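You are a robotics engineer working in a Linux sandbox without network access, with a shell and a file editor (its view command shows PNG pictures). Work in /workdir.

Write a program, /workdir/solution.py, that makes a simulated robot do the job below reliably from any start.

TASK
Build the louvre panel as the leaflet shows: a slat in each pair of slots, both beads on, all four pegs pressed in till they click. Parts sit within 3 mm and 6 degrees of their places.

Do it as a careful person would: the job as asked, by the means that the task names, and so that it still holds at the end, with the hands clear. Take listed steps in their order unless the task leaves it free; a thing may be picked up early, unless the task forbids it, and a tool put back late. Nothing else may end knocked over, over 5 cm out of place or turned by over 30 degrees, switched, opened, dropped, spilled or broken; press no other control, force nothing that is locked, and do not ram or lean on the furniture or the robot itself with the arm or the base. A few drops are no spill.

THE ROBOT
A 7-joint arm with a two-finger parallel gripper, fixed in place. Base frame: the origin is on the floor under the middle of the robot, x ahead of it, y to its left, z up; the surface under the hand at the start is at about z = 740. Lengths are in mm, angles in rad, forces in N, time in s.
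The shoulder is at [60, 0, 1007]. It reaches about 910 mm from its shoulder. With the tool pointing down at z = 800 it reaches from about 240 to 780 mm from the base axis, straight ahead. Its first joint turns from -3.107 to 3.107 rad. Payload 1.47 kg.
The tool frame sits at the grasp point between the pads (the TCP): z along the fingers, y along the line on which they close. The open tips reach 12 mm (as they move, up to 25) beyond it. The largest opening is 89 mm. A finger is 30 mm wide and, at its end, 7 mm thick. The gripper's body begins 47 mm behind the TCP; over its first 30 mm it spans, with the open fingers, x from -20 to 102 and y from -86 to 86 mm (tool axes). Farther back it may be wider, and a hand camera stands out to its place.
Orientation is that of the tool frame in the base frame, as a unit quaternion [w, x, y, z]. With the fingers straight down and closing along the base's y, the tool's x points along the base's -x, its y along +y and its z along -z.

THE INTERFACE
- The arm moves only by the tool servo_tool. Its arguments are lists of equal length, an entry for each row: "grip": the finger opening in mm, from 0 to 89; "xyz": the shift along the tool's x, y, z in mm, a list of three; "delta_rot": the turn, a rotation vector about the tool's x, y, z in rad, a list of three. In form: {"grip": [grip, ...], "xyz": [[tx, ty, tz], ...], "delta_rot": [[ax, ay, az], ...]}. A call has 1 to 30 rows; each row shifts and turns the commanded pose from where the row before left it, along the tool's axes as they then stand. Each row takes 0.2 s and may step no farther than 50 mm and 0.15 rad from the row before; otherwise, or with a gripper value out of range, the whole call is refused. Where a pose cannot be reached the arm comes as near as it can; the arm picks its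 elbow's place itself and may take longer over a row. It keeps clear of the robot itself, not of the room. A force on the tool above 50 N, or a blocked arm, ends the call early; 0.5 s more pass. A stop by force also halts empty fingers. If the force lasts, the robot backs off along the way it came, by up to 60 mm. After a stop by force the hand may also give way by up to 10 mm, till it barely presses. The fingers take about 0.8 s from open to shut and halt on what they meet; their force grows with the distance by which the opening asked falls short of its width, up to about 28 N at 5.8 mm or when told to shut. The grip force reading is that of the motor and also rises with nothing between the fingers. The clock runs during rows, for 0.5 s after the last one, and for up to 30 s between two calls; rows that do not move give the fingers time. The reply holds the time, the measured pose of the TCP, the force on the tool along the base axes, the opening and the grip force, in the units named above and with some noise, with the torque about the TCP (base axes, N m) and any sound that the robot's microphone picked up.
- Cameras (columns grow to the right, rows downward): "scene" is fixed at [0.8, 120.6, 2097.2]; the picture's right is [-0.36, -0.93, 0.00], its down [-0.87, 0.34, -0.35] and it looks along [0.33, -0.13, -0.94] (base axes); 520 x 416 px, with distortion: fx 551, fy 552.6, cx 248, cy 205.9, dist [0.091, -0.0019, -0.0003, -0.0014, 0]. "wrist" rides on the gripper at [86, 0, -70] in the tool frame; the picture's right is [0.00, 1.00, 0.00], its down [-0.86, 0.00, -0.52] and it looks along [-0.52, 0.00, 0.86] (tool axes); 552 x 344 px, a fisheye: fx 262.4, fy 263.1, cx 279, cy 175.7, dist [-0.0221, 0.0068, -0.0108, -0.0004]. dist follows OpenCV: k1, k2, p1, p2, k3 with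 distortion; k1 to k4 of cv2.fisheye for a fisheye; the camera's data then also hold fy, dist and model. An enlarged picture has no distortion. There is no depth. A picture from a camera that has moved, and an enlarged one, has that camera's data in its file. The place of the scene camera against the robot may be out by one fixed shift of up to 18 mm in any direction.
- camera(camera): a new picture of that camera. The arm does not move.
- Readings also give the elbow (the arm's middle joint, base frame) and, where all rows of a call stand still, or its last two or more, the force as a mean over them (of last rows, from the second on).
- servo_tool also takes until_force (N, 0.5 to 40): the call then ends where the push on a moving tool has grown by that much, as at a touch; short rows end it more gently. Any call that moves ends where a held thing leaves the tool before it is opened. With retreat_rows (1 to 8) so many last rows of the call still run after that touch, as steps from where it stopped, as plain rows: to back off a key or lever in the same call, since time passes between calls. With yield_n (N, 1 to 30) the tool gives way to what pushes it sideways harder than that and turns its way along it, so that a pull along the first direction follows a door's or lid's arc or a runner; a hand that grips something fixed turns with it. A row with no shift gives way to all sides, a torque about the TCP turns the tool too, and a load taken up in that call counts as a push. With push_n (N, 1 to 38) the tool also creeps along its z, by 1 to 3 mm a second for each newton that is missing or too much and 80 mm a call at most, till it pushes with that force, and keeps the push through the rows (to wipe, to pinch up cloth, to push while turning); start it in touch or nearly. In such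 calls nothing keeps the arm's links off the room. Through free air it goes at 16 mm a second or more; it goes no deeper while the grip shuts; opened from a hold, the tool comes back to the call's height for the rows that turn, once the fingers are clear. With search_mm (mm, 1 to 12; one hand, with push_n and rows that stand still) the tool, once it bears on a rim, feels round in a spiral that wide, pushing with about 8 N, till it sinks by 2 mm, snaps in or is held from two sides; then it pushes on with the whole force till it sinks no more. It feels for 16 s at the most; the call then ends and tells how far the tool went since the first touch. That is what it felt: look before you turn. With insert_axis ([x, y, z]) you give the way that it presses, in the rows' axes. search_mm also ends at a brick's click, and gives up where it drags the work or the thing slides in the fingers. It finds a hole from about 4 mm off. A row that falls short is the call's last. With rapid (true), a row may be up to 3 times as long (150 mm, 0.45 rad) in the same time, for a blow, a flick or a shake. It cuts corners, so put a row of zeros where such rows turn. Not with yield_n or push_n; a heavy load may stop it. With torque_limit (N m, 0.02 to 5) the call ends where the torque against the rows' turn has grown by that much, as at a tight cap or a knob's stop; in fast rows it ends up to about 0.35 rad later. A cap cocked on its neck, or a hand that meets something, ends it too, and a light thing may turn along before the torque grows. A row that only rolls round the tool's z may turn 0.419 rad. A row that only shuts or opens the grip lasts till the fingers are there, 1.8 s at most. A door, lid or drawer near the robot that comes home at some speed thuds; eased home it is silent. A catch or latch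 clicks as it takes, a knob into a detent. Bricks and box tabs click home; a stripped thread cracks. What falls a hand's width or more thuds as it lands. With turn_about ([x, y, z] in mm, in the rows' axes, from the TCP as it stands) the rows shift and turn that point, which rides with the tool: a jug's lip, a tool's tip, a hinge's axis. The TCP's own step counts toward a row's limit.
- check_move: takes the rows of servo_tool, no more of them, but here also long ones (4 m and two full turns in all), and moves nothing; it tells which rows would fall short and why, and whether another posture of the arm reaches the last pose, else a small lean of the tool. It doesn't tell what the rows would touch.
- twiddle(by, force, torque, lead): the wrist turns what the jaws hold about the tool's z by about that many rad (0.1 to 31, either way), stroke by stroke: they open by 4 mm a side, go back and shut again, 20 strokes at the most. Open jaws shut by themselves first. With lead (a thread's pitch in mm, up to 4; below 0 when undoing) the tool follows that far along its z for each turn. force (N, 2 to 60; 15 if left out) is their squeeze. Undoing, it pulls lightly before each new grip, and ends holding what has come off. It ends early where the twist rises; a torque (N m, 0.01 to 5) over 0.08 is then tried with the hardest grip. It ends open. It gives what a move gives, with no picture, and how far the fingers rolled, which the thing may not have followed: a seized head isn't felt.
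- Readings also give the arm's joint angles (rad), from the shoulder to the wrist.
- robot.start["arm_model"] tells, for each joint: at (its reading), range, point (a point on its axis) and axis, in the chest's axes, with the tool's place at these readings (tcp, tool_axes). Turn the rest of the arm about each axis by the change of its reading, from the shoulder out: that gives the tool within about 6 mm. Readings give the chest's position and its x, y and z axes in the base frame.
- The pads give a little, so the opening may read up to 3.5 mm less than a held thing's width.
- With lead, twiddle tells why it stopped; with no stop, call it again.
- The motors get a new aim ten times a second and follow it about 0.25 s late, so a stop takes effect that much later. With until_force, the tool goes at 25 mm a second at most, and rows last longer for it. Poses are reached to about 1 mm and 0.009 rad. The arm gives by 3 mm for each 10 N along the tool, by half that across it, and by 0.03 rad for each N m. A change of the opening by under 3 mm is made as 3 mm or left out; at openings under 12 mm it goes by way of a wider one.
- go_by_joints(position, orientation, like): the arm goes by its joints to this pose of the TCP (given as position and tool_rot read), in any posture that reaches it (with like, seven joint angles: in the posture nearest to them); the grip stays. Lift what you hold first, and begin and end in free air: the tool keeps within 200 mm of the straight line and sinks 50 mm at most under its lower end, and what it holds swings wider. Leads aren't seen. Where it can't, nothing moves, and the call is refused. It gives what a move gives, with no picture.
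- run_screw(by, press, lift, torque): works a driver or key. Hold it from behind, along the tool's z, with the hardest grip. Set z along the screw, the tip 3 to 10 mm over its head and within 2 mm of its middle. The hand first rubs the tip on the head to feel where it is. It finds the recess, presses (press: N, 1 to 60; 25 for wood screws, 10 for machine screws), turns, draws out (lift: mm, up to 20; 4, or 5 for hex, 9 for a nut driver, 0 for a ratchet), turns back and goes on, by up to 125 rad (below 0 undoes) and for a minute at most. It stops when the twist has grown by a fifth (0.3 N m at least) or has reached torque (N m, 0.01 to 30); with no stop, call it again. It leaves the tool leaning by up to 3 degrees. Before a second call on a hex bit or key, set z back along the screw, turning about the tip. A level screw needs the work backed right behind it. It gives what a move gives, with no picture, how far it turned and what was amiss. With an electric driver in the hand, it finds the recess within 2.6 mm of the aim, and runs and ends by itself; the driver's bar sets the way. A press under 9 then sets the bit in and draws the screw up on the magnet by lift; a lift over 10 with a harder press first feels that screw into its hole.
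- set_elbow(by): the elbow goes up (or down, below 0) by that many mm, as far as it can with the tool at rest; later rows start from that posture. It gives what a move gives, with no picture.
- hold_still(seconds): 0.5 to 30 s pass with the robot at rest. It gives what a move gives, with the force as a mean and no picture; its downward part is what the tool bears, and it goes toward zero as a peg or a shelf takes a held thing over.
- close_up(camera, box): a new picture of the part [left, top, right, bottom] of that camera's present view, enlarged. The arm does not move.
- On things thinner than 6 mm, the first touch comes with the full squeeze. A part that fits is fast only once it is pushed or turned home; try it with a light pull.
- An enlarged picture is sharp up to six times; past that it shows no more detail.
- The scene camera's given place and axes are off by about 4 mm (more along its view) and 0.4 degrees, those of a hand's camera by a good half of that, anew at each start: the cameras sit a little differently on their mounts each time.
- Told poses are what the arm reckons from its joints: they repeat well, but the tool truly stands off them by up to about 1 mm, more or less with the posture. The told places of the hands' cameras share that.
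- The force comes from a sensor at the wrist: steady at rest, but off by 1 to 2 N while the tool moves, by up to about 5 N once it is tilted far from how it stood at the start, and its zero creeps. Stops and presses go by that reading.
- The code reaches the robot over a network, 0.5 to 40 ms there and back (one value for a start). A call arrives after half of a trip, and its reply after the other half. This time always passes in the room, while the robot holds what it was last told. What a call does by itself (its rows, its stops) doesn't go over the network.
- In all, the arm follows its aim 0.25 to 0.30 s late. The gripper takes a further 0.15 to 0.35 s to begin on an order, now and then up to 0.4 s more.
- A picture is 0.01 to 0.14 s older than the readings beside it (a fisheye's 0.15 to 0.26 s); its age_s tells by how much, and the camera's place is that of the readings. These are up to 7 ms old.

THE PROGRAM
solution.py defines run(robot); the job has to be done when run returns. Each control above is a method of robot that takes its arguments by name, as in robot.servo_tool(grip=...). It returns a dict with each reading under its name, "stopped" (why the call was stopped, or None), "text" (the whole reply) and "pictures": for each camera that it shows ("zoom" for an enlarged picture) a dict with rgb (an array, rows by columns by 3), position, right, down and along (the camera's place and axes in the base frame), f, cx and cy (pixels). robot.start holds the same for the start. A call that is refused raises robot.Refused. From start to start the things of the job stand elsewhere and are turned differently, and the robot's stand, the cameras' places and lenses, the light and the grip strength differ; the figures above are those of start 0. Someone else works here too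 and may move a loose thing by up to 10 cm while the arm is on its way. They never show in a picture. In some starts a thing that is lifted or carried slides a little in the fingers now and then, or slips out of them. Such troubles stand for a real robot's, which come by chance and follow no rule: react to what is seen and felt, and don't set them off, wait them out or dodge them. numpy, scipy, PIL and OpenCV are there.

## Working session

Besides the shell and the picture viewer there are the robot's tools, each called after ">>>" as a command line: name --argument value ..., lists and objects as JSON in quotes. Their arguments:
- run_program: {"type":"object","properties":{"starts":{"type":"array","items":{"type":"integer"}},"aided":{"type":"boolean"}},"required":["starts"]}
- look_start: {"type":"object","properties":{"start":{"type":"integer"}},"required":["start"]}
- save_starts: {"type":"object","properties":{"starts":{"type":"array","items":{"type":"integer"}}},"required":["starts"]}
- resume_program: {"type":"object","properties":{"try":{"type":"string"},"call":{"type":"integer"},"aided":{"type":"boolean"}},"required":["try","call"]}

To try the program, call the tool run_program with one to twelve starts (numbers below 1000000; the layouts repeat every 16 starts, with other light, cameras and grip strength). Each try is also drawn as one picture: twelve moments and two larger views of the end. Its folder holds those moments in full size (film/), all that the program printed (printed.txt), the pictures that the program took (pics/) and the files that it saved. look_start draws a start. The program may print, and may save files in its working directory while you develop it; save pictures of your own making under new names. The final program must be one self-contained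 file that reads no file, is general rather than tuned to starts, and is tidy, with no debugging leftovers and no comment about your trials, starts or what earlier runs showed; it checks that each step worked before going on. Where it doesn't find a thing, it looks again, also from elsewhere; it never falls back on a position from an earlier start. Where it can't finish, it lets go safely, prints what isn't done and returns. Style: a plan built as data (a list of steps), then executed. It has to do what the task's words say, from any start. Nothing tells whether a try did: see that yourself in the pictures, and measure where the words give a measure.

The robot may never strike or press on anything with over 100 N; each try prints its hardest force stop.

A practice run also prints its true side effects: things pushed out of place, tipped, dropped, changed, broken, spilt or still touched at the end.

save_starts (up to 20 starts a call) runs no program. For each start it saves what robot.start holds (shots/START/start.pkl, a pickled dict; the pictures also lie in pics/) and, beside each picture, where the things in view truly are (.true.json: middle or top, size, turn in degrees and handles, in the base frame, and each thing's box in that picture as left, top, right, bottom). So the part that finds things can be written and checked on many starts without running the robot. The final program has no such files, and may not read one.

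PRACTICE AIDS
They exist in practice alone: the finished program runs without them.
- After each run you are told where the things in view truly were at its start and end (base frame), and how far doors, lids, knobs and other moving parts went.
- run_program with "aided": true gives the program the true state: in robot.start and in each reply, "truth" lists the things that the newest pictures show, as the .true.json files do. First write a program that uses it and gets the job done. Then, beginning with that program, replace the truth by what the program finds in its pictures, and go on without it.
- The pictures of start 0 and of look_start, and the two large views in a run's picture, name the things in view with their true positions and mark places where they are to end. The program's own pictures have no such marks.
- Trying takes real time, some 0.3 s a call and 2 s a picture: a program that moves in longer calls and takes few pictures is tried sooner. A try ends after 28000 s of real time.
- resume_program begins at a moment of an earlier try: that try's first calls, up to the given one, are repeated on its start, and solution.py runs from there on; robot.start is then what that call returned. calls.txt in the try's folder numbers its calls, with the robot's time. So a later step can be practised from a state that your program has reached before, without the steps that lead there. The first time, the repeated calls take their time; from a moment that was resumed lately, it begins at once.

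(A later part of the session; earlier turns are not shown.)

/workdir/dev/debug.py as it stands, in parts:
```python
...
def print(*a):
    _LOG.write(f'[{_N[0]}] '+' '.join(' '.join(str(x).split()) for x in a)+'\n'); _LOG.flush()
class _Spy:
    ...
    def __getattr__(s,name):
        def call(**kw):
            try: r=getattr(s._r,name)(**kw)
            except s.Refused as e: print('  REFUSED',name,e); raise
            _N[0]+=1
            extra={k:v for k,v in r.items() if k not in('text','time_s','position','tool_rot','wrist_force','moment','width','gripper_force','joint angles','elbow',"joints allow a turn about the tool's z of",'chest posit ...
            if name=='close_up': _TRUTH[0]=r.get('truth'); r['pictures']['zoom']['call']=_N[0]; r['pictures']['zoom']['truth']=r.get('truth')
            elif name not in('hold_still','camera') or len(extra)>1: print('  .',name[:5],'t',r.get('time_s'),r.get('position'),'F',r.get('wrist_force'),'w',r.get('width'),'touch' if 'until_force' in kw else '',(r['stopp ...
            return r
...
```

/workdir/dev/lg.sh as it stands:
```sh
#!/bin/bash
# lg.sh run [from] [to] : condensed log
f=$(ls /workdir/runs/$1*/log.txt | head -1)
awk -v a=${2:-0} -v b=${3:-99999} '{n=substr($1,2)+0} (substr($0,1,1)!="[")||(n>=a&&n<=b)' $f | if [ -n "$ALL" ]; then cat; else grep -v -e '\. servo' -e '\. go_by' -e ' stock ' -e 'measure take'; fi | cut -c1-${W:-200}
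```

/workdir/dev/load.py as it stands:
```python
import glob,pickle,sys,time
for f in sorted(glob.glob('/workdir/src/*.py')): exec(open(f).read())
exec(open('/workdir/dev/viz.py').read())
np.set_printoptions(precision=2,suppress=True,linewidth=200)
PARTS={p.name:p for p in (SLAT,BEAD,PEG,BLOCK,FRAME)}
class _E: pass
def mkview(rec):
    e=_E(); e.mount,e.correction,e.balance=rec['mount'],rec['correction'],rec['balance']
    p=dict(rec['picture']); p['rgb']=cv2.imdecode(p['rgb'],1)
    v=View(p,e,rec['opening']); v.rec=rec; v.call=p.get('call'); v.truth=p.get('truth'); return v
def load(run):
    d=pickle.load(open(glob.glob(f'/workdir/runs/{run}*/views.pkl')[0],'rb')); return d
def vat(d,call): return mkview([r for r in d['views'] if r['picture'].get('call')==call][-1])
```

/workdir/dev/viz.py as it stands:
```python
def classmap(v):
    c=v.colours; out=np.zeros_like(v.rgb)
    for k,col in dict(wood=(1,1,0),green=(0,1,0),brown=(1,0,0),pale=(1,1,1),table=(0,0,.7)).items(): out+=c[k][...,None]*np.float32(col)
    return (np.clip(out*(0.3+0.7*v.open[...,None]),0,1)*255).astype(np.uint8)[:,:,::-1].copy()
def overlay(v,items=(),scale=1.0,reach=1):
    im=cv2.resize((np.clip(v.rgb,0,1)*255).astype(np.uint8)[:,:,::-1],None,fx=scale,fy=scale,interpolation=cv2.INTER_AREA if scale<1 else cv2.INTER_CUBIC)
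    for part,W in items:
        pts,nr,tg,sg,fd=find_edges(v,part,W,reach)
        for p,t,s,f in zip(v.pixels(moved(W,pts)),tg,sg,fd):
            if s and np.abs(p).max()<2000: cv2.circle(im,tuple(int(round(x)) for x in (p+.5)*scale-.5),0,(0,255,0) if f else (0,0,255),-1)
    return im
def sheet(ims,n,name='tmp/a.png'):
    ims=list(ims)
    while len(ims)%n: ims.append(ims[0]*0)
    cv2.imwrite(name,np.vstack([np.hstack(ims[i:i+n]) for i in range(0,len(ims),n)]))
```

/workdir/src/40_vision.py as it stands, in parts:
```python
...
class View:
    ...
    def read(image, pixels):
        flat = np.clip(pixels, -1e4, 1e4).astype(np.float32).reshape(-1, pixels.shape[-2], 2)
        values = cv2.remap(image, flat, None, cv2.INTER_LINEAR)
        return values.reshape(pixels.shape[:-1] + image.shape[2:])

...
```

```bash
cd /workdir; W=900 dev/lg.sh 015 70
```

```text
[71] measure check_hold bead grade 0.95 [0.25 0.5 0.14] [ 0.01 -0.01 -0.06]
[73] bead down [-0.44 -2.07 2.24] [-1. 0.3 0.4]
[74] bead rub [ 1.73 -2.26 0.43] [-2.52 0.95 2. ]
[75] bead rub [-0.89 -1.58 0.02] [3.99 0.58 2.3 ]
[76] bead rub [-0.48 -1.84 -0.08] [-0.92 1.08 3.2 ]
[77] bead rub [-0.45 1.67 -0.28] [ 0.74 -2.09 2. ]
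[83] follow [ 1.39 -0.67] 0.12 [(0, [-0.3, -0.8]), (1, [0.1, 0.1]), (2, [-0.1, -0.7]), (3, [0.2, 0.6])]
[83] == set_peg [0]
[86] follow [-0.06 0.06] -0.01 [(0, [-0.3, -0.7]), (1, [0.1, 0.0]), (2, [-0.2, -0.5]), (3, [0.1, 0.5])]
[100] peg in 17 24.529033278991278 [ 0.25 0.5 0.01 1.81 -0.07 1.54 -0.06]
[106] follow [-0.04 -0.04] 0.03 [(1, [-0.0, -0.0]), (2, [-0.0, -0.7]), (3, [0.0, 0.3])]
[106] measure set_peg peg grade 0.63 [0.75 1.63 9.22] [-0.57 0.97 -0. ]
[106] == press_peg [0]
[109] peg top 17.308624932227417
[110] press 0 9.708624932227394 [-6.6 0.5 22.3] False
[111] press 2 7.808624932227417 [-5.2 1. 21.7] False
[112] press 4 7.808624932227417 [-5.3 0.6 25.2] False
[113] press 6 7.408624932227326 [-5.3 0.4 27.1] False
[114] press 8 -1.091375067772674 [-2.1 0. 2.1] False
[115] press 10 -1.2913750677726057 [-8.1 -1.6 20.1] False
[116] == set_peg [1]
[119] . hold_ t 491.3 [447.2, -22.4, 938.0] F [-0.8, 0.6, -0.6] w 88.8   {'stops so far': '1, the hardest at 50 N'}
[120] follow [0.07 0.3 ] -0.02 [(1, [0.0, -0.1]), (2, [-0.3, -0.5]), (3, [0.1, 0.4])]
[122] . hold_ t 494.0 [362.8, -295.0, 933.2] F [-0.9, 0.5, -0.2] w 88.8   {'stops so far': '1, the hardest at 50 N'}
[126] . hold_ t 501.0 [359.7, -311.1, 818.4] F [-0.6, 0.5, -0.3] w 45.1   {'stops so far': '1, the hardest at 50 N'}
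[135] peg in 14 16.05688013589463 [ 0.38 0.45 -0. 1.93 -0.65 0.99 -0.95]
[140] . hold_ t 528.2 [447.6, -22.5, 938.0] F [-0.8, 0.7, -0.2] w 88.8   {'stops so far': '1, the hardest at 50 N'}
[141] follow [-0.27 0.45] -0.20 [(2, [0.1, -0.6]), (3, [-0.0, 0.2])]
[141] measure set_peg peg grade 0.63 [0.63 0.87 9.53] [ 0.2 -0.14 -0. ]
[141] == press_peg [1]
[144] peg top 15.508624932227349
[145] press 0 7.808624932227417 [-3.1 1. 11.9] False
[146] press 2 3.308624932227417 [-3.6 0.7 9.6] False
[147] press 4 1.808624932227417 [-4.3 0.3 10.1] False
[148] press 6 0.10862493222737157 [-4. 1.1 9.9] False
[149] press 8 -0.8913750677726284 [-5.4 0. 12.6] False
[150] press 10 -0.8913750677726284 [-5.1 1. 14.2] False
[151] == set_peg [2]
[154] . hold_ t 550.2 [448.6, -22.3, 937.1] F [-0.9, 0.5, -0.3] w 88.8   {'stops so far': '1, the hardest at 50 N'}
[155] follow [ 0.06 -0.19] -0.00 [(2, [0.1, -0.6]), (3, [-0.0, 0.2])]
[157] . hold_ t 553.2 [597.2, -138.1, 933.0] F [-0.6, 0.8, -0.2] w 88.8   {'stops so far': '1, the hardest at 50 N'}
[160] . hold_ t 556.6 [313.4, -291.6, 933.5] F [-0.8, 0.8, -0.3] w 88.8   {'stops so far': '1, the hardest at 50 N'}
[165] . hold_ t 563.9 [331.4, -289.6, 818.3] F [-1.0, 0.8, -0.3] w 44.9   {'stops so far': '1, the hardest at 50 N'}
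[173] peg in 14 15.550058751455595 [-0.35 0.38 0.01 1.97 0. 1.32 0.02]
[178] . hold_ t 590.2 [447.6, -22.6, 938.1] F [-0.8, 0.5, -0.4] w 88.8   {'stops so far': '1, the hardest at 50 N'}
[179] follow [0.59 0.45] -0.00 [(3, [0.0, 0.0])]
[179] measure set_peg peg grade 0.68 [-0.22 -0.95 10.81] [ 0.33 0.43 -0. ]
[179] == press_peg [2]
[182] peg top 15.108624932227372
[183] press 0 5.408624932227326 [-2.9 0.6 9.7] False
[184] press 2 3.508624932227349 [-2.6 0.5 9.7] False
[185] press 4 1.908624932227326 [-2.1 0.6 9.6] False
[186] press 6 0.10862493222737157 [-2.4 0.4 9.7] False
[187] press 8 -1.3913750677726284 [-3.6 0.6 12.4] False
[188] press 10 -1.3913750677726284 [-5.5 1.3 16.9] False
[189] == set_peg [3]
[192] . hold_ t 611.4 [448.0, -22.8, 938.0] F [-1.1, 0.3, -0.4] w 88.8   {'stops so far': '1, the hardest at 50 N'}
[193] follow [-0.31 -0.1 ] 0.05 [(3, [-0.0, -0.0])]
[195] . hold_ t 613.9 [597.2, -139.3, 933.1] F [-0.6, 0.7, -0.2] w 88.8   {'stops so far': '1, the hardest at 50 N'}
[198] . hold_ t 617.3 [529.0, 204.4, 933.9] F [-0.9, 0.5, -0.3] w 88.8   {'stops so far': '1, the hardest at 50 N'}
[201] . hold_ t 620.2 [539.4, 351.1, 933.7] F [-0.7, 0.5, -0.1] w 88.8   {'stops so far': '1, the hardest at 50 N'}
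[204] . hold_ t 623.6 [539.8, 383.9, 933.4] F [-1.0, 0.7, -0.4] w 88.8   {'stops so far': '1, the hardest at 50 N'}
[207] . hold_ t 627.4 [535.4, 289.7, 933.8] F [-0.9, 0.5, -0.1] w 88.8   {'stops so far': '1, the hardest at 50 N'}
[210] . hold_ t 631.3 [523.3, -24.1, 1104.5] F [-0.9, 0.4, -0.3] w 88.8   {'stops so far': '1, the hardest at 50 N'}
[213] . hold_ t 636.9 [600.1, -155.7, 933.6] F [-0.6, 0.6, -0.3] w 88.8   {'stops so far': '1, the hardest at 50 N'}
[216] . hold_ t 640.4 [541.5, 192.6, 933.4] F [-0.7, 0.6, -0.5] w 88.8   {'stops so far': '1, the hardest at 50 N'}
[219] . hold_ t 643.3 [551.8, 376.8, 932.8] F [-0.8, 0.2, -0.3] w 88.8   {'stops so far': '1, the hardest at 50 N'}
[222] . hold_ t 646.8 [545.7, 280.4, 933.2] F [-0.8, 0.1, -0.6] w 88.8   {'stops so far': '1, the hardest at 50 N'}
[225] . hold_ t 650.2 [456.2, 379.5, 932.9] F [-0.8, 0.4, -0.5] w 88.8   {'stops so far': '1, the hardest at 50 N'}
[228] . hold_ t 655.2 [370.2, -343.9, 1104.2] F [-1.0, 0.6, -0.4] w 88.8   {'stops so far': '1, the hardest at 50 N'}
[231] . hold_ t 661.0 [599.3, -155.6, 934.0] F [-0.8, 0.5, -0.4] w 88.8   {'stops so far': '1, the hardest at 50 N'}
[234] . hold_ t 663.8 [549.0, 229.1, 934.0] F [-0.6, 0.4, -0.6] w 88.8   {'stops so far': '1, the hardest at 50 N'}
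[237] . hold_ t 666.7 [557.3, 380.6, 934.0] F [-0.7, 0.7, -0.5] w 88.8   {'stops so far': '1, the hardest at 50 N'}
[240] . hold_ t 670.3 [545.5, 267.4, 933.0] F [-0.8, 0.5, -0.5] w 88.8   {'stops so far': '1, the hardest at 50 N'}
[243] . hold_ t 673.2 [446.2, 214.3, 933.3] F [-1.0, 0.6, -0.4] w 88.8   {'stops so far': '1, the hardest at 50 N'}
[246] . hold_ t 677.4 [404.4, 310.1, 1104.4] F [-1.0, 0.7, -0.3] w 88.8   {'stops so far': '1, the hardest at 50 N'}
[249] . hold_ t 681.4 [600.4, -155.4, 933.0] F [-0.7, 0.5, -0.3] w 88.8   {'stops so far': '1, the hardest at 50 N'}
[252] . hold_ t 685.2 [450.7, 301.8, 933.2] F [-0.8, 0.4, -0.5] w 88.8   {'stops so far': '1, the hardest at 50 N'}
[255] . hold_ t 688.7 [445.2, 215.4, 933.4] F [-0.9, 0.6, -0.5] w 88.8   {'stops so far': '1, the hardest at 50 N'}
[258] . hold_ t 692.5 [455.7, 378.6, 933.2] F [-1.0, 0.6, -0.5] w 88.8   {'stops so far': '1, the hardest at 50 N'}
[261] . hold_ t 696.1 [549.3, 371.2, 933.7] F [-1.1, 0.5, -0.2] w 88.8   {'stops so far': '1, the hardest at 50 N'}
[264] . hold_ t 701.4 [116.9, -460.3, 1103.9] F [-1.1, 0.8, -0.3] w 88.8   {'stops so far': '1, the hardest at 50 N'}
[267] . hold_ t 705.9 [600.5, -156.0, 933.2] F [-1.1, 0.5, -0.3] w 88.8   {'stops so far': '1, the hardest at 50 N'}
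[270] . hold_ t 709.8 [450.3, 314.7, 933.5] F [-1.1, 0.4, -0.4] w 88.8   {'stops so far': '1, the hardest at 50 N'}
[273] . hold_ t 713.2 [445.0, 204.8, 933.3] F [-1.1, 0.3, -0.5] w 88.8   {'stops so far': '1, the hardest at 50 N'}
[276] . hold_ t 716.6 [451.2, 238.5, 933.2] F [-1.2, 0.7, -0.3] w 88.8   {'stops so far': '1, the hardest at 50 N'}
[279] . hold_ t 719.5 [453.7, 383.1, 933.4] F [-1.3, 0.4, -0.2] w 88.8   {'stops so far': '1, the hardest at 50 N'}
[282] . hold_ t 723.6 [165.0, 451.6, 1103.9] F [-1.0, 0.4, -0.3] w 88.8   {'stops so far': '1, the hardest at 50 N'}
[285] . hold_ t 728.9 [600.0, -155.1, 933.0] F [-1.0, 0.6, -0.3] w 88.8   {'stops so far': '1, the hardest at 50 N'}
[288] . hold_ t 732.7 [551.2, 383.1, 933.1] F [-1.0, 0.5, -0.5] w 88.8   {'stops so far': '1, the hardest at 50 N'}
[291] . hold_ t 736.4 [546.1, 193.2, 933.3] F [-1.1, 0.6, -0.4] w 88.8   {'stops so far': '1, the hardest at 50 N'}
[294] . hold_ t 739.7 [453.1, 278.9, 933.2] F [-1.1, 0.7, -0.6] w 88.8   {'stops so far': '1, the hardest at 50 N'}
[297] . hold_ t 742.3 [451.3, 340.7, 933.1] F [-1.0, 0.2, -0.2] w 88.8   {'stops so far': '1, the hardest at 50 N'}
[300] . hold_ t 746.2 [642.9, -31.8, 1103.6] F [-0.9, 0.7, -0.3] w 88.8   {'stops so far': '1, the hardest at 50 N'}
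[303] . hold_ t 751.6 [608.5, -126.4, 933.3] F [-0.9, 0.6, -0.3] w 88.8   {'stops so far': '1, the hardest at 50 N'}
[306] . hold_ t 755.2 [535.8, 257.2, 933.7] F [-1.0, 0.8, -0.3] w 88.8   {'stops so far': '1, the hardest at 50 N'}
[309] . hold_ t 758.0 [534.5, 400.8, 933.0] F [-1.0, 0.7, -0.6] w 88.8   {'stops so far': '1, the hardest at 50 N'}
[312] . hold_ t 760.7 [433.9, 401.3, 933.4] F [-1.2, 0.6, -0.3] w 88.8   {'stops so far': '1, the hardest at 50 N'}
[315] . hold_ t 764.3 [532.8, 339.5, 933.1] F [-1.2, 0.7, -0.4] w 88.8   {'stops so far': '1, the hardest at 50 N'}
[318] . hold_ t 768.4 [448.3, -432.3, 1104.5] F [-1.3, 0.7, -0.4] w 88.8   {'stops so far': '1, the hardest at 50 N'}
[321] . hold_ t 774.2 [607.7, -126.4, 933.8] F [-1.2, 0.7, -0.1] w 88.8   {'stops so far': '1, the hardest at 50 N'}
[324] . hold_ t 777.5 [429.9, 400.0, 933.5] F [-1.1, 0.7, -0.6] w 88.8   {'stops so far': '1, the hardest at 50 N'}
[327] . hold_ t 780.8 [431.3, 359.6, 933.9] F [-1.1, 0.8, -0.5] w 88.8   {'stops so far': '1, the hardest at 50 N'}
[330] . hold_ t 783.6 [530.8, 338.1, 933.3] F [-1.1, 0.5, -0.3] w 88.8   {'stops so far': '1, the hardest at 50 N'}
[333] . hold_ t 786.1 [529.9, 294.2, 933.5] F [-1.3, 0.7, -0.4] w 88.8   {'stops so far': '1, the hardest at 50 N'}
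[336] . hold_ t 790.0 [494.3, 389.7, 1103.4] F [-1.2, 0.5, -0.5] w 88.8   {'stops so far': '1, the hardest at 50 N'}
[339] . hold_ t 794.9 [608.8, -124.2, 933.9] F [-1.1, 0.7, -0.4] w 88.8   {'stops so far': '1, the hardest at 50 N'}
[342] . hold_ t 798.6 [431.7, 232.3, 932.9] F [-1.0, 0.8, -0.2] w 88.8   {'stops so far': '1, the hardest at 50 N'}
[345] . hold_ t 801.8 [431.5, 410.3, 933.4] F [-1.2, 0.7, -0.3] w 88.8   {'stops so far': '1, the hardest at 50 N'}
[348] . hold_ t 805.4 [530.8, 300.8, 933.6] F [-0.9, 0.7, -0.1] w 88.8   {'stops so far': '1, the hardest at 50 N'}
[351] . hold_ t 808.8 [532.8, 361.8, 933.4] F [-1.2, 0.6, -0.3] w 88.8   {'stops so far': '1, the hardest at 50 N'}
[354] . hold_ t 813.6 [130.4, -580.5, 1104.5] F [-1.0, 0.6, -0.3] w 88.8   {'stops so far': '1, the hardest at 50 N'}
[357] . hold_ t 817.2 [608.6, -126.0, 934.0] F [-1.3, 0.7, -0.3] w 88.8   {'stops so far': '1, the hardest at 50 N'}
[360] . hold_ t 820.4 [429.4, 221.6, 933.7] F [-1.2, 0.3, -0.3] w 88.8   {'stops so far': '1, the hardest at 50 N'}
[363] . hold_ t 823.4 [430.1, 400.3, 933.4] F [-0.8, 0.7, -0.1] w 88.8   {'stops so far': '1, the hardest at 50 N'}
[366] . hold_ t 827.0 [529.1, 328.2, 933.6] F [-0.7, 0.6, -0.3] w 88.8   {'stops so far': '1, the hardest at 50 N'}
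[369] . hold_ t 830.4 [534.0, 295.7, 933.1] F [-0.7, 0.8, -0.3] w 88.8   {'stops so far': '1, the hardest at 50 N'}
[372] . hold_ t 834.4 [192.5, 568.9, 1104.3] F [-1.0, 0.4, -0.4] w 88.8   {'stops so far': '1, the hardest at 50 N'}
[375] . hold_ t 838.7 [608.2, -124.9, 933.6] F [-0.9, 0.9, -0.3] w 88.8   {'stops so far': '1, the hardest at 50 N'}
[378] . hold_ t 842.5 [538.1, 408.5, 933.3] F [-1.0, 0.8, -0.3] w 88.8   {'stops so far': '1, the hardest at 50 N'}
[381] . hold_ t 846.5 [428.0, 296.5, 933.4] F [-0.9, 0.8, -0.4] w 88.8   {'stops so far': '1, the hardest at 50 N'}
[384] . hold_ t 850.0 [534.6, 272.5, 933.2] F [-1.0, 0.6, -0.5] w 88.8   {'stops so far': '1, the hardest at 50 N'}
[387] . hold_ t 853.4 [436.8, 365.7, 932.9] F [-0.8, 0.9, -0.4] w 88.8   {'stops so far': '1, the hardest at 50 N'}
[390] . hold_ t 857.5 [444.8, -21.6, 1104.1] F [-1.1, 0.8, -0.5] w 88.8   {'stops so far': '1, the hardest at 50 N'}
[393] . hold_ t 863.3 [611.2, -163.1, 933.7] F [-1.1, 0.7, -0.5] w 88.8   {'stops so far': '1, the hardest at 50 N'}
[396] . hold_ t 866.9 [459.7, 222.3, 933.6] F [-1.2, 0.6, -0.5] w 88.8   {'stops so far': '1, the hardest at 50 N'}
[399] . hold_ t 869.8 [467.8, 318.1, 933.2] F [-0.9, 0.2, -0.6] w 88.8   {'stops so far': '1, the hardest at 50 N'}
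[402] . hold_ t 873.3 [466.5, 385.3, 933.2] F [-0.9, 0.3, -0.5] w 88.8   {'stops so far': '1, the hardest at 50 N'}
[405] . hold_ t 876.2 [561.6, 313.3, 933.3] F [-0.9, 0.2, -0.5] w 88.8   {'stops so far': '1, the hardest at 50 N'}
[408] . hold_ t 880.8 [316.3, -285.9, 1104.4] F [-0.8, 0.7, -0.5] w 88.8   {'stops so far': '1, the hardest at 50 N'}
[411] . hold_ t 886.5 [609.4, -163.8, 933.6] F [-0.8, 0.5, -0.8] w 88.8   {'stops so far': '1, the hardest at 50 N'}
[414] . hold_ t 890.1 [459.6, 196.6, 934.6] F [-1.1, 0.5, -0.5] w 88.8   {'stops so far': '1, the hardest at 50 N'}
[417] . hold_ t 894.0 [467.7, 390.9, 933.4] F [-1.0, 0.4, -0.6] w 88.8   {'stops so far': '1, the hardest at 50 N'}
[420] . hold_ t 897.7 [561.5, 344.4, 933.8] F [-1.0, 0.6, -0.6] w 88.8   {'stops so far': '1, the hardest at 50 N'}
[423] . hold_ t 901.4 [561.1, 215.7, 933.8] F [-1.0, 0.8, -0.6] w 88.8   {'stops so far': '1, the hardest at 50 N'}
[426] . hold_ t 906.7 [345.4, 256.2, 1104.3] F [-0.6, 0.7, -1.0] w 88.8   {'stops so far': '1, the hardest at 50 N'}
[429] . hold_ t 912.2 [612.1, -163.5, 933.4] F [-1.1, 0.7, -0.8] w 88.8   {'stops so far': '1, the hardest at 50 N'}
[432] . hold_ t 915.1 [459.3, 241.4, 933.5] F [-0.8, 0.4, -0.8] w 88.8   {'stops so far': '1, the hardest at 50 N'}
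[435] . hold_ t 918.2 [465.6, 386.4, 933.4] F [-0.8, 0.6, -0.9] w 88.8   {'stops so far': '1, the hardest at 50 N'}
[438] . hold_ t 921.9 [555.8, 248.1, 933.3] F [-0.7, 0.7, -1.0] w 88.8   {'stops so far': '1, the hardest at 50 N'}
[441] . hold_ t 924.6 [560.5, 352.2, 933.3] F [-0.7, 0.5, -0.9] w 88.8   {'stops so far': '1, the hardest at 50 N'}
[442] REFUSED go_by_joints it found no way there; nothing moved
[444] TROUBLE a move fell short
[444] == set_peg [3]
[446] . hold_ t 940.7 [448.7, -22.2, 937.6] F [-1.0, 0.8, -1.0] w 88.8   {'stops so far': '1, the hardest at 50 N'}
[447] follow [-0.19 -0.18] -0.01 [(3, [-0.0, -0.0])]
[449] . hold_ t 943.8 [597.2, -138.2, 933.9] F [-1.0, 0.6, -1.1] w 88.8   {'stops so far': '1, the hardest at 50 N'}
[452] . hold_ t 947.5 [434.0, 246.1, 933.9] F [-0.8, 0.7, -1.0] w 88.8   {'stops so far': '1, the hardest at 50 N'}
[455] . hold_ t 950.6 [439.4, 389.2, 933.4] F [-1.0, 0.8, -0.9] w 88.8   {'stops so far': '1, the hardest at 50 N'}
[458] . hold_ t 954.3 [541.3, 390.2, 933.1] F [-1.1, 0.6, -0.7] w 88.8   {'stops so far': '1, the hardest at 50 N'}
[461] . hold_ t 957.6 [430.1, 210.3, 933.2] F [-0.8, 0.8, -1.0] w 88.8   {'stops so far': '1, the hardest at 50 N'}
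[464] . hold_ t 961.6 [522.8, -23.4, 1104.2] F [-1.0, 1.0, -0.8] w 88.8   {'stops so far': '1, the hardest at 50 N'}
[467] . hold_ t 966.8 [600.7, -155.8, 933.6] F [-1.0, 0.9, -1.1] w 88.8   {'stops so far': '1, the hardest at 50 N'}
[470] . hold_ t 969.9 [547.7, 312.6, 933.5] F [-1.0, 0.5, -0.8] w 88.8   {'stops so far': '1, the hardest at 50 N'}
[473] . hold_ t 973.3 [551.3, 376.2, 933.3] F [-0.8, 0.8, -1.1] w 88.8   {'stops so far': '1, the hardest at 50 N'}
[476] . hold_ t 976.8 [550.3, 273.4, 933.6] F [-0.7, 0.9, -1.0] w 88.8   {'stops so far': '1, the hardest at 50 N'}
[479] . hold_ t 979.3 [543.4, 219.1, 933.3] F [-0.7, 0.8, -0.8] w 88.8   {'stops so far': '1, the hardest at 50 N'}
[482] . hold_ t 984.0 [370.4, -344.3, 1104.1] F [-0.9, 1.0, -0.9] w 88.8   {'stops so far': '1, the hardest at 50 N'}
[485] . hold_ t 989.8 [598.8, -156.0, 933.3] F [-0.8, 0.9, -0.9] w 88.8   {'stops so far': '1, the hardest at 50 N'}
[488] . hold_ t 992.7 [442.6, 204.5, 933.0] F [-0.7, 0.8, -0.8] w 88.8   {'stops so far': '1, the hardest at 50 N'}
[491] . hold_ t 995.6 [545.9, 193.6, 933.7] F [-1.1, 0.9, -1.1] w 88.8   {'stops so far': '1, the hardest at 50 N'}
[494] . hold_ t 998.5 [453.7, 389.0, 933.6] F [-0.9, 0.7, -1.1] w 88.8   {'stops so far': '1, the hardest at 50 N'}
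[497] . hold_ t 1001.6 [555.3, 387.1, 932.9] F [-1.0, 0.8, -1.1] w 88.8   {'stops so far': '1, the hardest at 50 N'}
[500] . hold_ t 1005.6 [404.6, 308.7, 1104.6] F [-0.7, 0.7, -0.9] w 88.8   {'stops so far': '1, the hardest at 50 N'}
[503] . hold_ t 1011.5 [600.9, -155.1, 933.5] F [-1.0, 0.8, -1.0] w 88.8   {'stops so far': '1, the hardest at 50 N'}
[506] . hold_ t 1015.3 [451.6, 302.5, 932.9] F [-0.8, 0.7, -1.1] w 88.8   {'stops so far': '1, the hardest at 50 N'}
[509] . hold_ t 1018.1 [455.2, 388.9, 933.1] F [-0.9, 0.8, -0.9] w 88.8   {'stops so far': '1, the hardest at 50 N'}
[512] . hold_ t 1022.0 [445.6, 215.0, 933.2] F [-0.8, 0.5, -1.0] w 88.8   {'stops so far': '1, the hardest at 50 N'}
[515] . hold_ t 1025.3 [454.1, 269.6, 933.2] F [-1.0, 0.7, -0.7] w 88.8   {'stops so far': '1, the hardest at 50 N'}
[518] . hold_ t 1029.9 [115.9, -461.1, 1104.0] F [-0.8, 0.8, -0.7] w 88.8   {'stops so far': '1, the hardest at 50 N'}
[521] . hold_ t 1033.8 [600.7, -156.0, 933.5] F [-0.9, 1.0, -0.8] w 88.8   {'stops so far': '1, the hardest at 50 N'}
[524] . hold_ t 1036.8 [555.8, 385.3, 933.5] F [-1.0, 0.9, -0.9] w 88.8   {'stops so far': '1, the hardest at 50 N'}
[527] . hold_ t 1039.8 [546.6, 196.7, 933.2] F [-1.0, 0.8, -1.1] w 88.8   {'stops so far': '1, the hardest at 50 N'}
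[530] . hold_ t 1043.2 [454.7, 302.1, 932.9] F [-0.9, 1.0, -0.9] w 88.8   {'stops so far': '1, the hardest at 50 N'}
[533] . hold_ t 1046.5 [447.0, 247.0, 933.1] F [-1.0, 0.6, -1.0] w 88.8   {'stops so far': '1, the hardest at 50 N'}
[536] . hold_ t 1051.5 [164.8, 451.7, 1104.2] F [-1.2, 0.5, -0.8] w 88.8   {'stops so far': '1, the hardest at 50 N'}
[539] . hold_ t 1056.9 [600.6, -155.0, 933.0] F [-1.0, 0.6, -0.8] w 88.8   {'stops so far': '1, the hardest at 50 N'}
[542] . hold_ t 1060.1 [549.5, 385.6, 933.6] F [-1.1, 0.9, -0.9] w 88.8   {'stops so far': '1, the hardest at 50 N'}
[545] . hold_ t 1064.0 [451.6, 247.1, 932.9] F [-1.1, 0.8, -0.7] w 88.8   {'stops so far': '1, the hardest at 50 N'}
[548] . hold_ t 1067.5 [550.6, 280.2, 933.6] F [-1.1, 1.1, -1.0] w 88.8   {'stops so far': '1, the hardest at 50 N'}
[551] . hold_ t 1070.6 [442.4, 213.1, 933.3] F [-0.9, 0.9, -1.0] w 88.8   {'stops so far': '1, the hardest at 50 N'}
[554] . hold_ t 1074.6 [641.8, -31.5, 1104.4] F [-1.1, 0.9, -0.9] w 88.8   {'stops so far': '1, the hardest at 50 N'}
[557] . hold_ t 1081.0 [609.0, -125.4, 933.5] F [-1.0, 0.9, -1.0] w 88.8   {'stops so far': '1, the hardest at 50 N'}
[560] . hold_ t 1083.8 [536.1, 257.4, 933.9] F [-0.9, 1.0, -0.8] w 88.8   {'stops so far': '1, the hardest at 50 N'}
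[563] . hold_ t 1087.3 [434.5, 401.6, 934.0] F [-0.9, 1.1, -1.0] w 88.8   {'stops so far': '1, the hardest at 50 N'}
[566] . hold_ t 1091.0 [533.8, 403.5, 934.4] F [-1.0, 0.9, -0.7] w 88.8   {'stops so far': '1, the hardest at 50 N'}
[569] . hold_ t 1094.8 [534.1, 227.7, 933.0] F [-1.2, 0.8, -0.7] w 88.8   {'stops so far': '1, the hardest at 50 N'}
[572] . hold_ t 1099.0 [450.2, -433.0, 1104.1] F [-1.0, 1.2, -0.7] w 88.8   {'stops so far': '1, the hardest at 50 N'}
[575] . hold_ t 1104.2 [607.0, -124.9, 933.5] F [-1.0, 1.1, -0.7] w 88.8   {'stops so far': '1, the hardest at 50 N'}
[578] . hold_ t 1107.0 [427.9, 230.3, 933.3] F [-0.8, 0.9, -0.7] w 88.8   {'stops so far': '1, the hardest at 50 N'}
[581] . hold_ t 1110.6 [428.9, 318.6, 933.6] F [-1.0, 1.1, -0.9] w 88.8   {'stops so far': '1, the hardest at 50 N'}
[584] . hold_ t 1113.4 [530.6, 354.9, 933.8] F [-0.9, 0.9, -0.5] w 88.8   {'stops so far': '1, the hardest at 50 N'}
[587] . hold_ t 1117.1 [428.8, 290.6, 933.3] F [-1.0, 1.0, -0.9] w 88.8   {'stops so far': '1, the hardest at 50 N'}
[590] . hold_ t 1121.1 [494.1, 390.1, 1104.2] F [-1.0, 1.0, -0.8] w 88.8   {'stops so far': '1, the hardest at 50 N'}
[593] . hold_ t 1126.0 [608.2, -125.2, 933.6] F [-0.9, 0.8, -0.6] w 88.8   {'stops so far': '1, the hardest at 50 N'}
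[596] . hold_ t 1129.6 [435.3, 232.8, 933.7] F [-1.0, 1.1, -0.7] w 88.8   {'stops so far': '1, the hardest at 50 N'}
[599] . hold_ t 1133.3 [529.6, 232.7, 933.3] F [-0.8, 0.9, -0.8] w 88.8   {'stops so far': '1, the hardest at 50 N'}
[602] . hold_ t 1136.6 [531.9, 299.8, 933.1] F [-0.9, 0.9, -0.7] w 88.8   {'stops so far': '1, the hardest at 50 N'}
[605] . hold_ t 1139.4 [435.1, 301.2, 933.5] F [-0.9, 1.0, -0.9] w 88.8   {'stops so far': '1, the hardest at 50 N'}
[608] . hold_ t 1145.1 [131.6, -579.1, 1103.9] F [-1.0, 1.0, -0.9] w 88.8   {'stops so far': '1, the hardest at 50 N'}
[611] . hold_ t 1149.5 [607.7, -126.4, 933.1] F [-1.3, 0.7, -0.7] w 88.8   {'stops so far': '1, the hardest at 50 N'}
[614] . hold_ t 1153.2 [427.9, 264.0, 933.2] F [-1.1, 0.5, -0.6] w 88.8   {'stops so far': '1, the hardest at 50 N'}
[617] . hold_ t 1157.3 [535.1, 410.5, 933.4] F [-0.9, 0.7, -0.6] w 88.8   {'stops so far': '1, the hardest at 50 N'}
[620] . hold_ t 1161.0 [534.1, 225.5, 932.3] F [-1.0, 0.9, -0.7] w 88.8   {'stops so far': '1, the hardest at 50 N'}
[623] . hold_ t 1164.4 [433.7, 234.7, 932.9] F [-1.1, 0.7, -0.9] w 88.8   {'stops so far': '1, the hardest at 50 N'}
[626] . hold_ t 1168.7 [192.7, 568.1, 1104.1] F [-1.1, 0.8, -1.0] w 88.8   {'stops so far': '1, the hardest at 50 N'}
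[629] . hold_ t 1173.2 [609.0, -125.3, 933.1] F [-1.2, 0.7, -0.7] w 88.8   {'stops so far': '1, the hardest at 50 N'}
[632] . hold_ t 1176.4 [537.5, 410.1, 933.7] F [-1.1, 0.6, -0.8] w 88.8   {'stops so far': '1, the hardest at 50 N'}
[635] . hold_ t 1179.6 [435.6, 339.5, 933.6] F [-1.1, 0.8, -0.5] w 88.8   {'stops so far': '1, the hardest at 50 N'}
[638] . hold_ t 1183.1 [428.3, 229.6, 933.5] F [-0.8, 0.8, -0.8] w 88.8   {'stops so far': '1, the hardest at 50 N'}
[641] . hold_ t 1186.8 [436.4, 366.4, 933.2] F [-1.1, 0.8, -0.8] w 88.8   {'stops so far': '1, the hardest at 50 N'}
[644] . hold_ t 1191.6 [443.1, -20.7, 1103.6] F [-1.1, 0.8, -0.9] w 88.8   {'stops so far': '1, the hardest at 50 N'}
[647] . hold_ t 1197.6 [611.4, -163.4, 933.2] F [-1.1, 0.5, -0.9] w 88.8   {'stops so far': '1, the hardest at 50 N'}
[650] . hold_ t 1200.7 [564.0, 380.9, 932.8] F [-1.1, 0.5, -0.7] w 88.8   {'stops so far': '1, the hardest at 50 N'}
[653] . hold_ t 1203.5 [561.3, 316.9, 933.6] F [-1.0, 0.6, -0.9] w 88.8   {'stops so far': '1, the hardest at 50 N'}
[656] . hold_ t 1206.1 [465.4, 386.7, 933.0] F [-1.0, 0.7, -0.7] w 88.8   {'stops so far': '1, the hardest at 50 N'}
[659] . hold_ t 1209.2 [464.6, 254.1, 933.3] F [-1.2, 0.6, -0.6] w 88.8   {'stops so far': '1, the hardest at 50 N'}
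[662] . hold_ t 1214.2 [316.4, -285.2, 1104.5] F [-1.1, 0.7, -0.8] w 88.8   {'stops so far': '1, the hardest at 50 N'}
[665] . hold_ t 1220.1 [608.7, -163.4, 933.2] F [-1.0, 0.6, -0.8] w 88.8   {'stops so far': '1, the hardest at 50 N'}
[668] . hold_ t 1224.0 [468.7, 395.7, 933.1] F [-1.2, 0.4, -0.6] w 88.8   {'stops so far': '1, the hardest at 50 N'}
[671] . hold_ t 1227.0 [464.7, 320.5, 932.9] F [-1.0, 0.6, -0.8] w 88.8   {'stops so far': '1, the hardest at 50 N'}
[674] . hold_ t 1230.7 [463.1, 208.7, 933.5] F [-1.2, 0.6, -0.6] w 88.8   {'stops so far': '1, the hardest at 50 N'}
[677] . hold_ t 1234.0 [560.3, 320.0, 933.1] F [-1.2, 0.5, -0.7] w 88.8   {'stops so far': '1, the hardest at 50 N'}
[680] . hold_ t 1239.4 [345.4, 256.7, 1104.3] F [-1.0, 0.7, -1.0] w 88.8   {'stops so far': '1, the hardest at 50 N'}
[683] . hold_ t 1244.8 [611.1, -163.5, 933.8] F [-0.9, 1.1, -0.6] w 88.8   {'stops so far': '1, the hardest at 50 N'}
[686] . hold_ t 1248.7 [466.1, 376.7, 933.4] F [-1.0, 0.6, -0.7] w 88.8   {'stops so far': '1, the hardest at 50 N'}
[689] . hold_ t 1252.5 [556.7, 244.2, 933.7] F [-1.0, 0.4, -0.7] w 88.8   {'stops so far': '1, the hardest at 50 N'}
[692] . hold_ t 1255.9 [558.5, 273.6, 934.1] F [-1.0, 0.7, -0.6] w 88.8   {'stops so far': '1, the hardest at 50 N'}
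[695] . hold_ t 1258.7 [464.9, 319.1, 933.2] F [-1.1, 0.6, -0.7] w 88.8   {'stops so far': '1, the hardest at 50 N'}
[696] REFUSED go_by_joints it found no way there; nothing moved
[698] TROUBLE a move fell short
[698] frame (array([495.66, -23.69, 774.79]), np.float64(-91.2083033592567)) cpu 146.255742697
```

```bash
cd /workdir && sed -i "s/| cut -c1-\${W:-200}/| grep -v '\\\\. hold_' | sed \"s\/{'stops so far[^}]*}\/\/\" | cut -c1-\${W:-200} | head -\${N:-70}/" dev/lg.sh && sed -i "s/elif name not in('hold_still','camera') or len(extra)>1/elif name not in('hold_still','camera') or set(extra)-{'mean force','stops so far'}/; s/('stopped in','mean force')/('stopped in','mean force','stops so far')/" dev/debug.py && ALL=1 W=260 dev/lg.sh 015 99 115 | grep servo; ALL=1 dev/lg.sh 015 441 444;  grep -c -i -e click -e sound -e heard runs/015*/log.txt; cat > tmp/t1.py <<'EOF'
exec(open('dev/load.py').read())
d=load('015'); ims=[]
for c in (106,120,141,179,193):
    v=vat(d,c); print(c,[(t['centre'],t['tilt'],t['foot_top_z']) for t in v.truth if 'peg' in t['name'] and t['centre'][2]>760])
sheet([overlay(vat(d,c),scale=.9) for c in (106,141,193)],3)
EOF
python3 tmp/t1.py
```

```text
[100] . servo t 462.4 [437.8, 85.2, 826.7] F [-0.6, 0.3, -0.7] w 14.4 touch stopped in row 18: TOUCHED 
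[101] . servo t 463.7 [437.8, 85.2, 826.7] F [-0.8, 0.3, -0.5] w 24.5   
[102] . servo t 465.6 [437.6, 84.7, 877.4] F [-0.4, 0.2, -0.3] w 24.5   
[103] . servo t 467.1 [437.7, 84.7, 877.3] F [-0.4, 0.2, -0.4] w 88.8   
[107] . servo t 471.7 [447.8, -22.8, 937.7] F [-0.5, 0.5, -0.2] w 0.0   
[109] . servo t 475.3 [419.4, 78.3, 843.7] F [-0.4, 0.6, 0.5] w 0.0 touch stopped in row 9: TOUCHED 
[110] . servo t 479.4 [420.9, 78.4, 836.1] F [-6.6, 0.5, 22.3] w 0.0   
[111] . servo t 480.3 [421.6, 78.9, 834.2] F [-5.2, 1.0, 21.7] w 0.0   
[112] . servo t 481.2 [422.2, 79.1, 834.2] F [-5.3, 0.6, 25.2] w 0.0   
[113] . servo t 482.2 [423.0, 79.0, 833.8] F [-5.3, 0.4, 27.1] w 0.0   
[114] . servo t 483.1 [418.4, 78.3, 825.3] F [-2.1, 0.0, 2.1] w 0.0  stopped in row 2: the force on the tool passed its limit at 50 N (the readings are from after the stop) {'heard': 'snap', 'stops so far': '1, the hardest at 50 N'}
[115] . servo t 485.4 [420.1, 78.8, 825.1] F [-8.1, -1.6, 20.1] w 0.0   
[442] stock 442 0.7s ['peg? [450 257 746] 0.44', 'peg? [453 405 746] 0.41', 'peg? [558 403 746] 0.40', 'peg? [449 219 746] 0.37', 'peg? [549 211 746] 0.36', 'peg? [451 321 746] 0.36', 'peg? [556 329 7
[442] REFUSED go_by_joints it found no way there; nothing moved
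[443] . servo t 932.7 [329.9, -20.7, 1020.2] F [-0.9, 1.0, -0.8] w 88.8   
[444] . servo t 935.6 [239.7, -166.0, 1054.3] F [-1.1, 0.4, -0.9] w 88.8   {'out of reach, approached as far as the arm can': "row 12 (row 12: the arm would meet the robot's body; short by 5.0 mm and 
[444] TROUBLE a move fell short
[444] == set_peg [3]
3
106 [([420.0, 78.0, 801.0], 5, [780.0, 821.0])]
120 [([419.0, 79.0, 782.0], 0, [762.0, 801.0])]
141 [([575.0, 75.0, 798.0], 1, [779.0, 818.0]), ([419.0, 79.0, 782.0], 0, [762.0, 801.0])]
179 [([415.0, -122.0, 798.0], 0, [778.0, 817.0]), ([575.0, 75.0, 782.0], 0, [762.0, 801.0]), ([419.0, 78.0, 782.0], 0, [762.0, 801.0])]
193 [([415.0, -122.0, 781.0], 0, [762.0, 801.0]), ([575.0, 75.0, 782.0], 0, [762.0, 801.0]), ([419.0, 78.0, 782.0], 0, [762.0, 801.0])]
```

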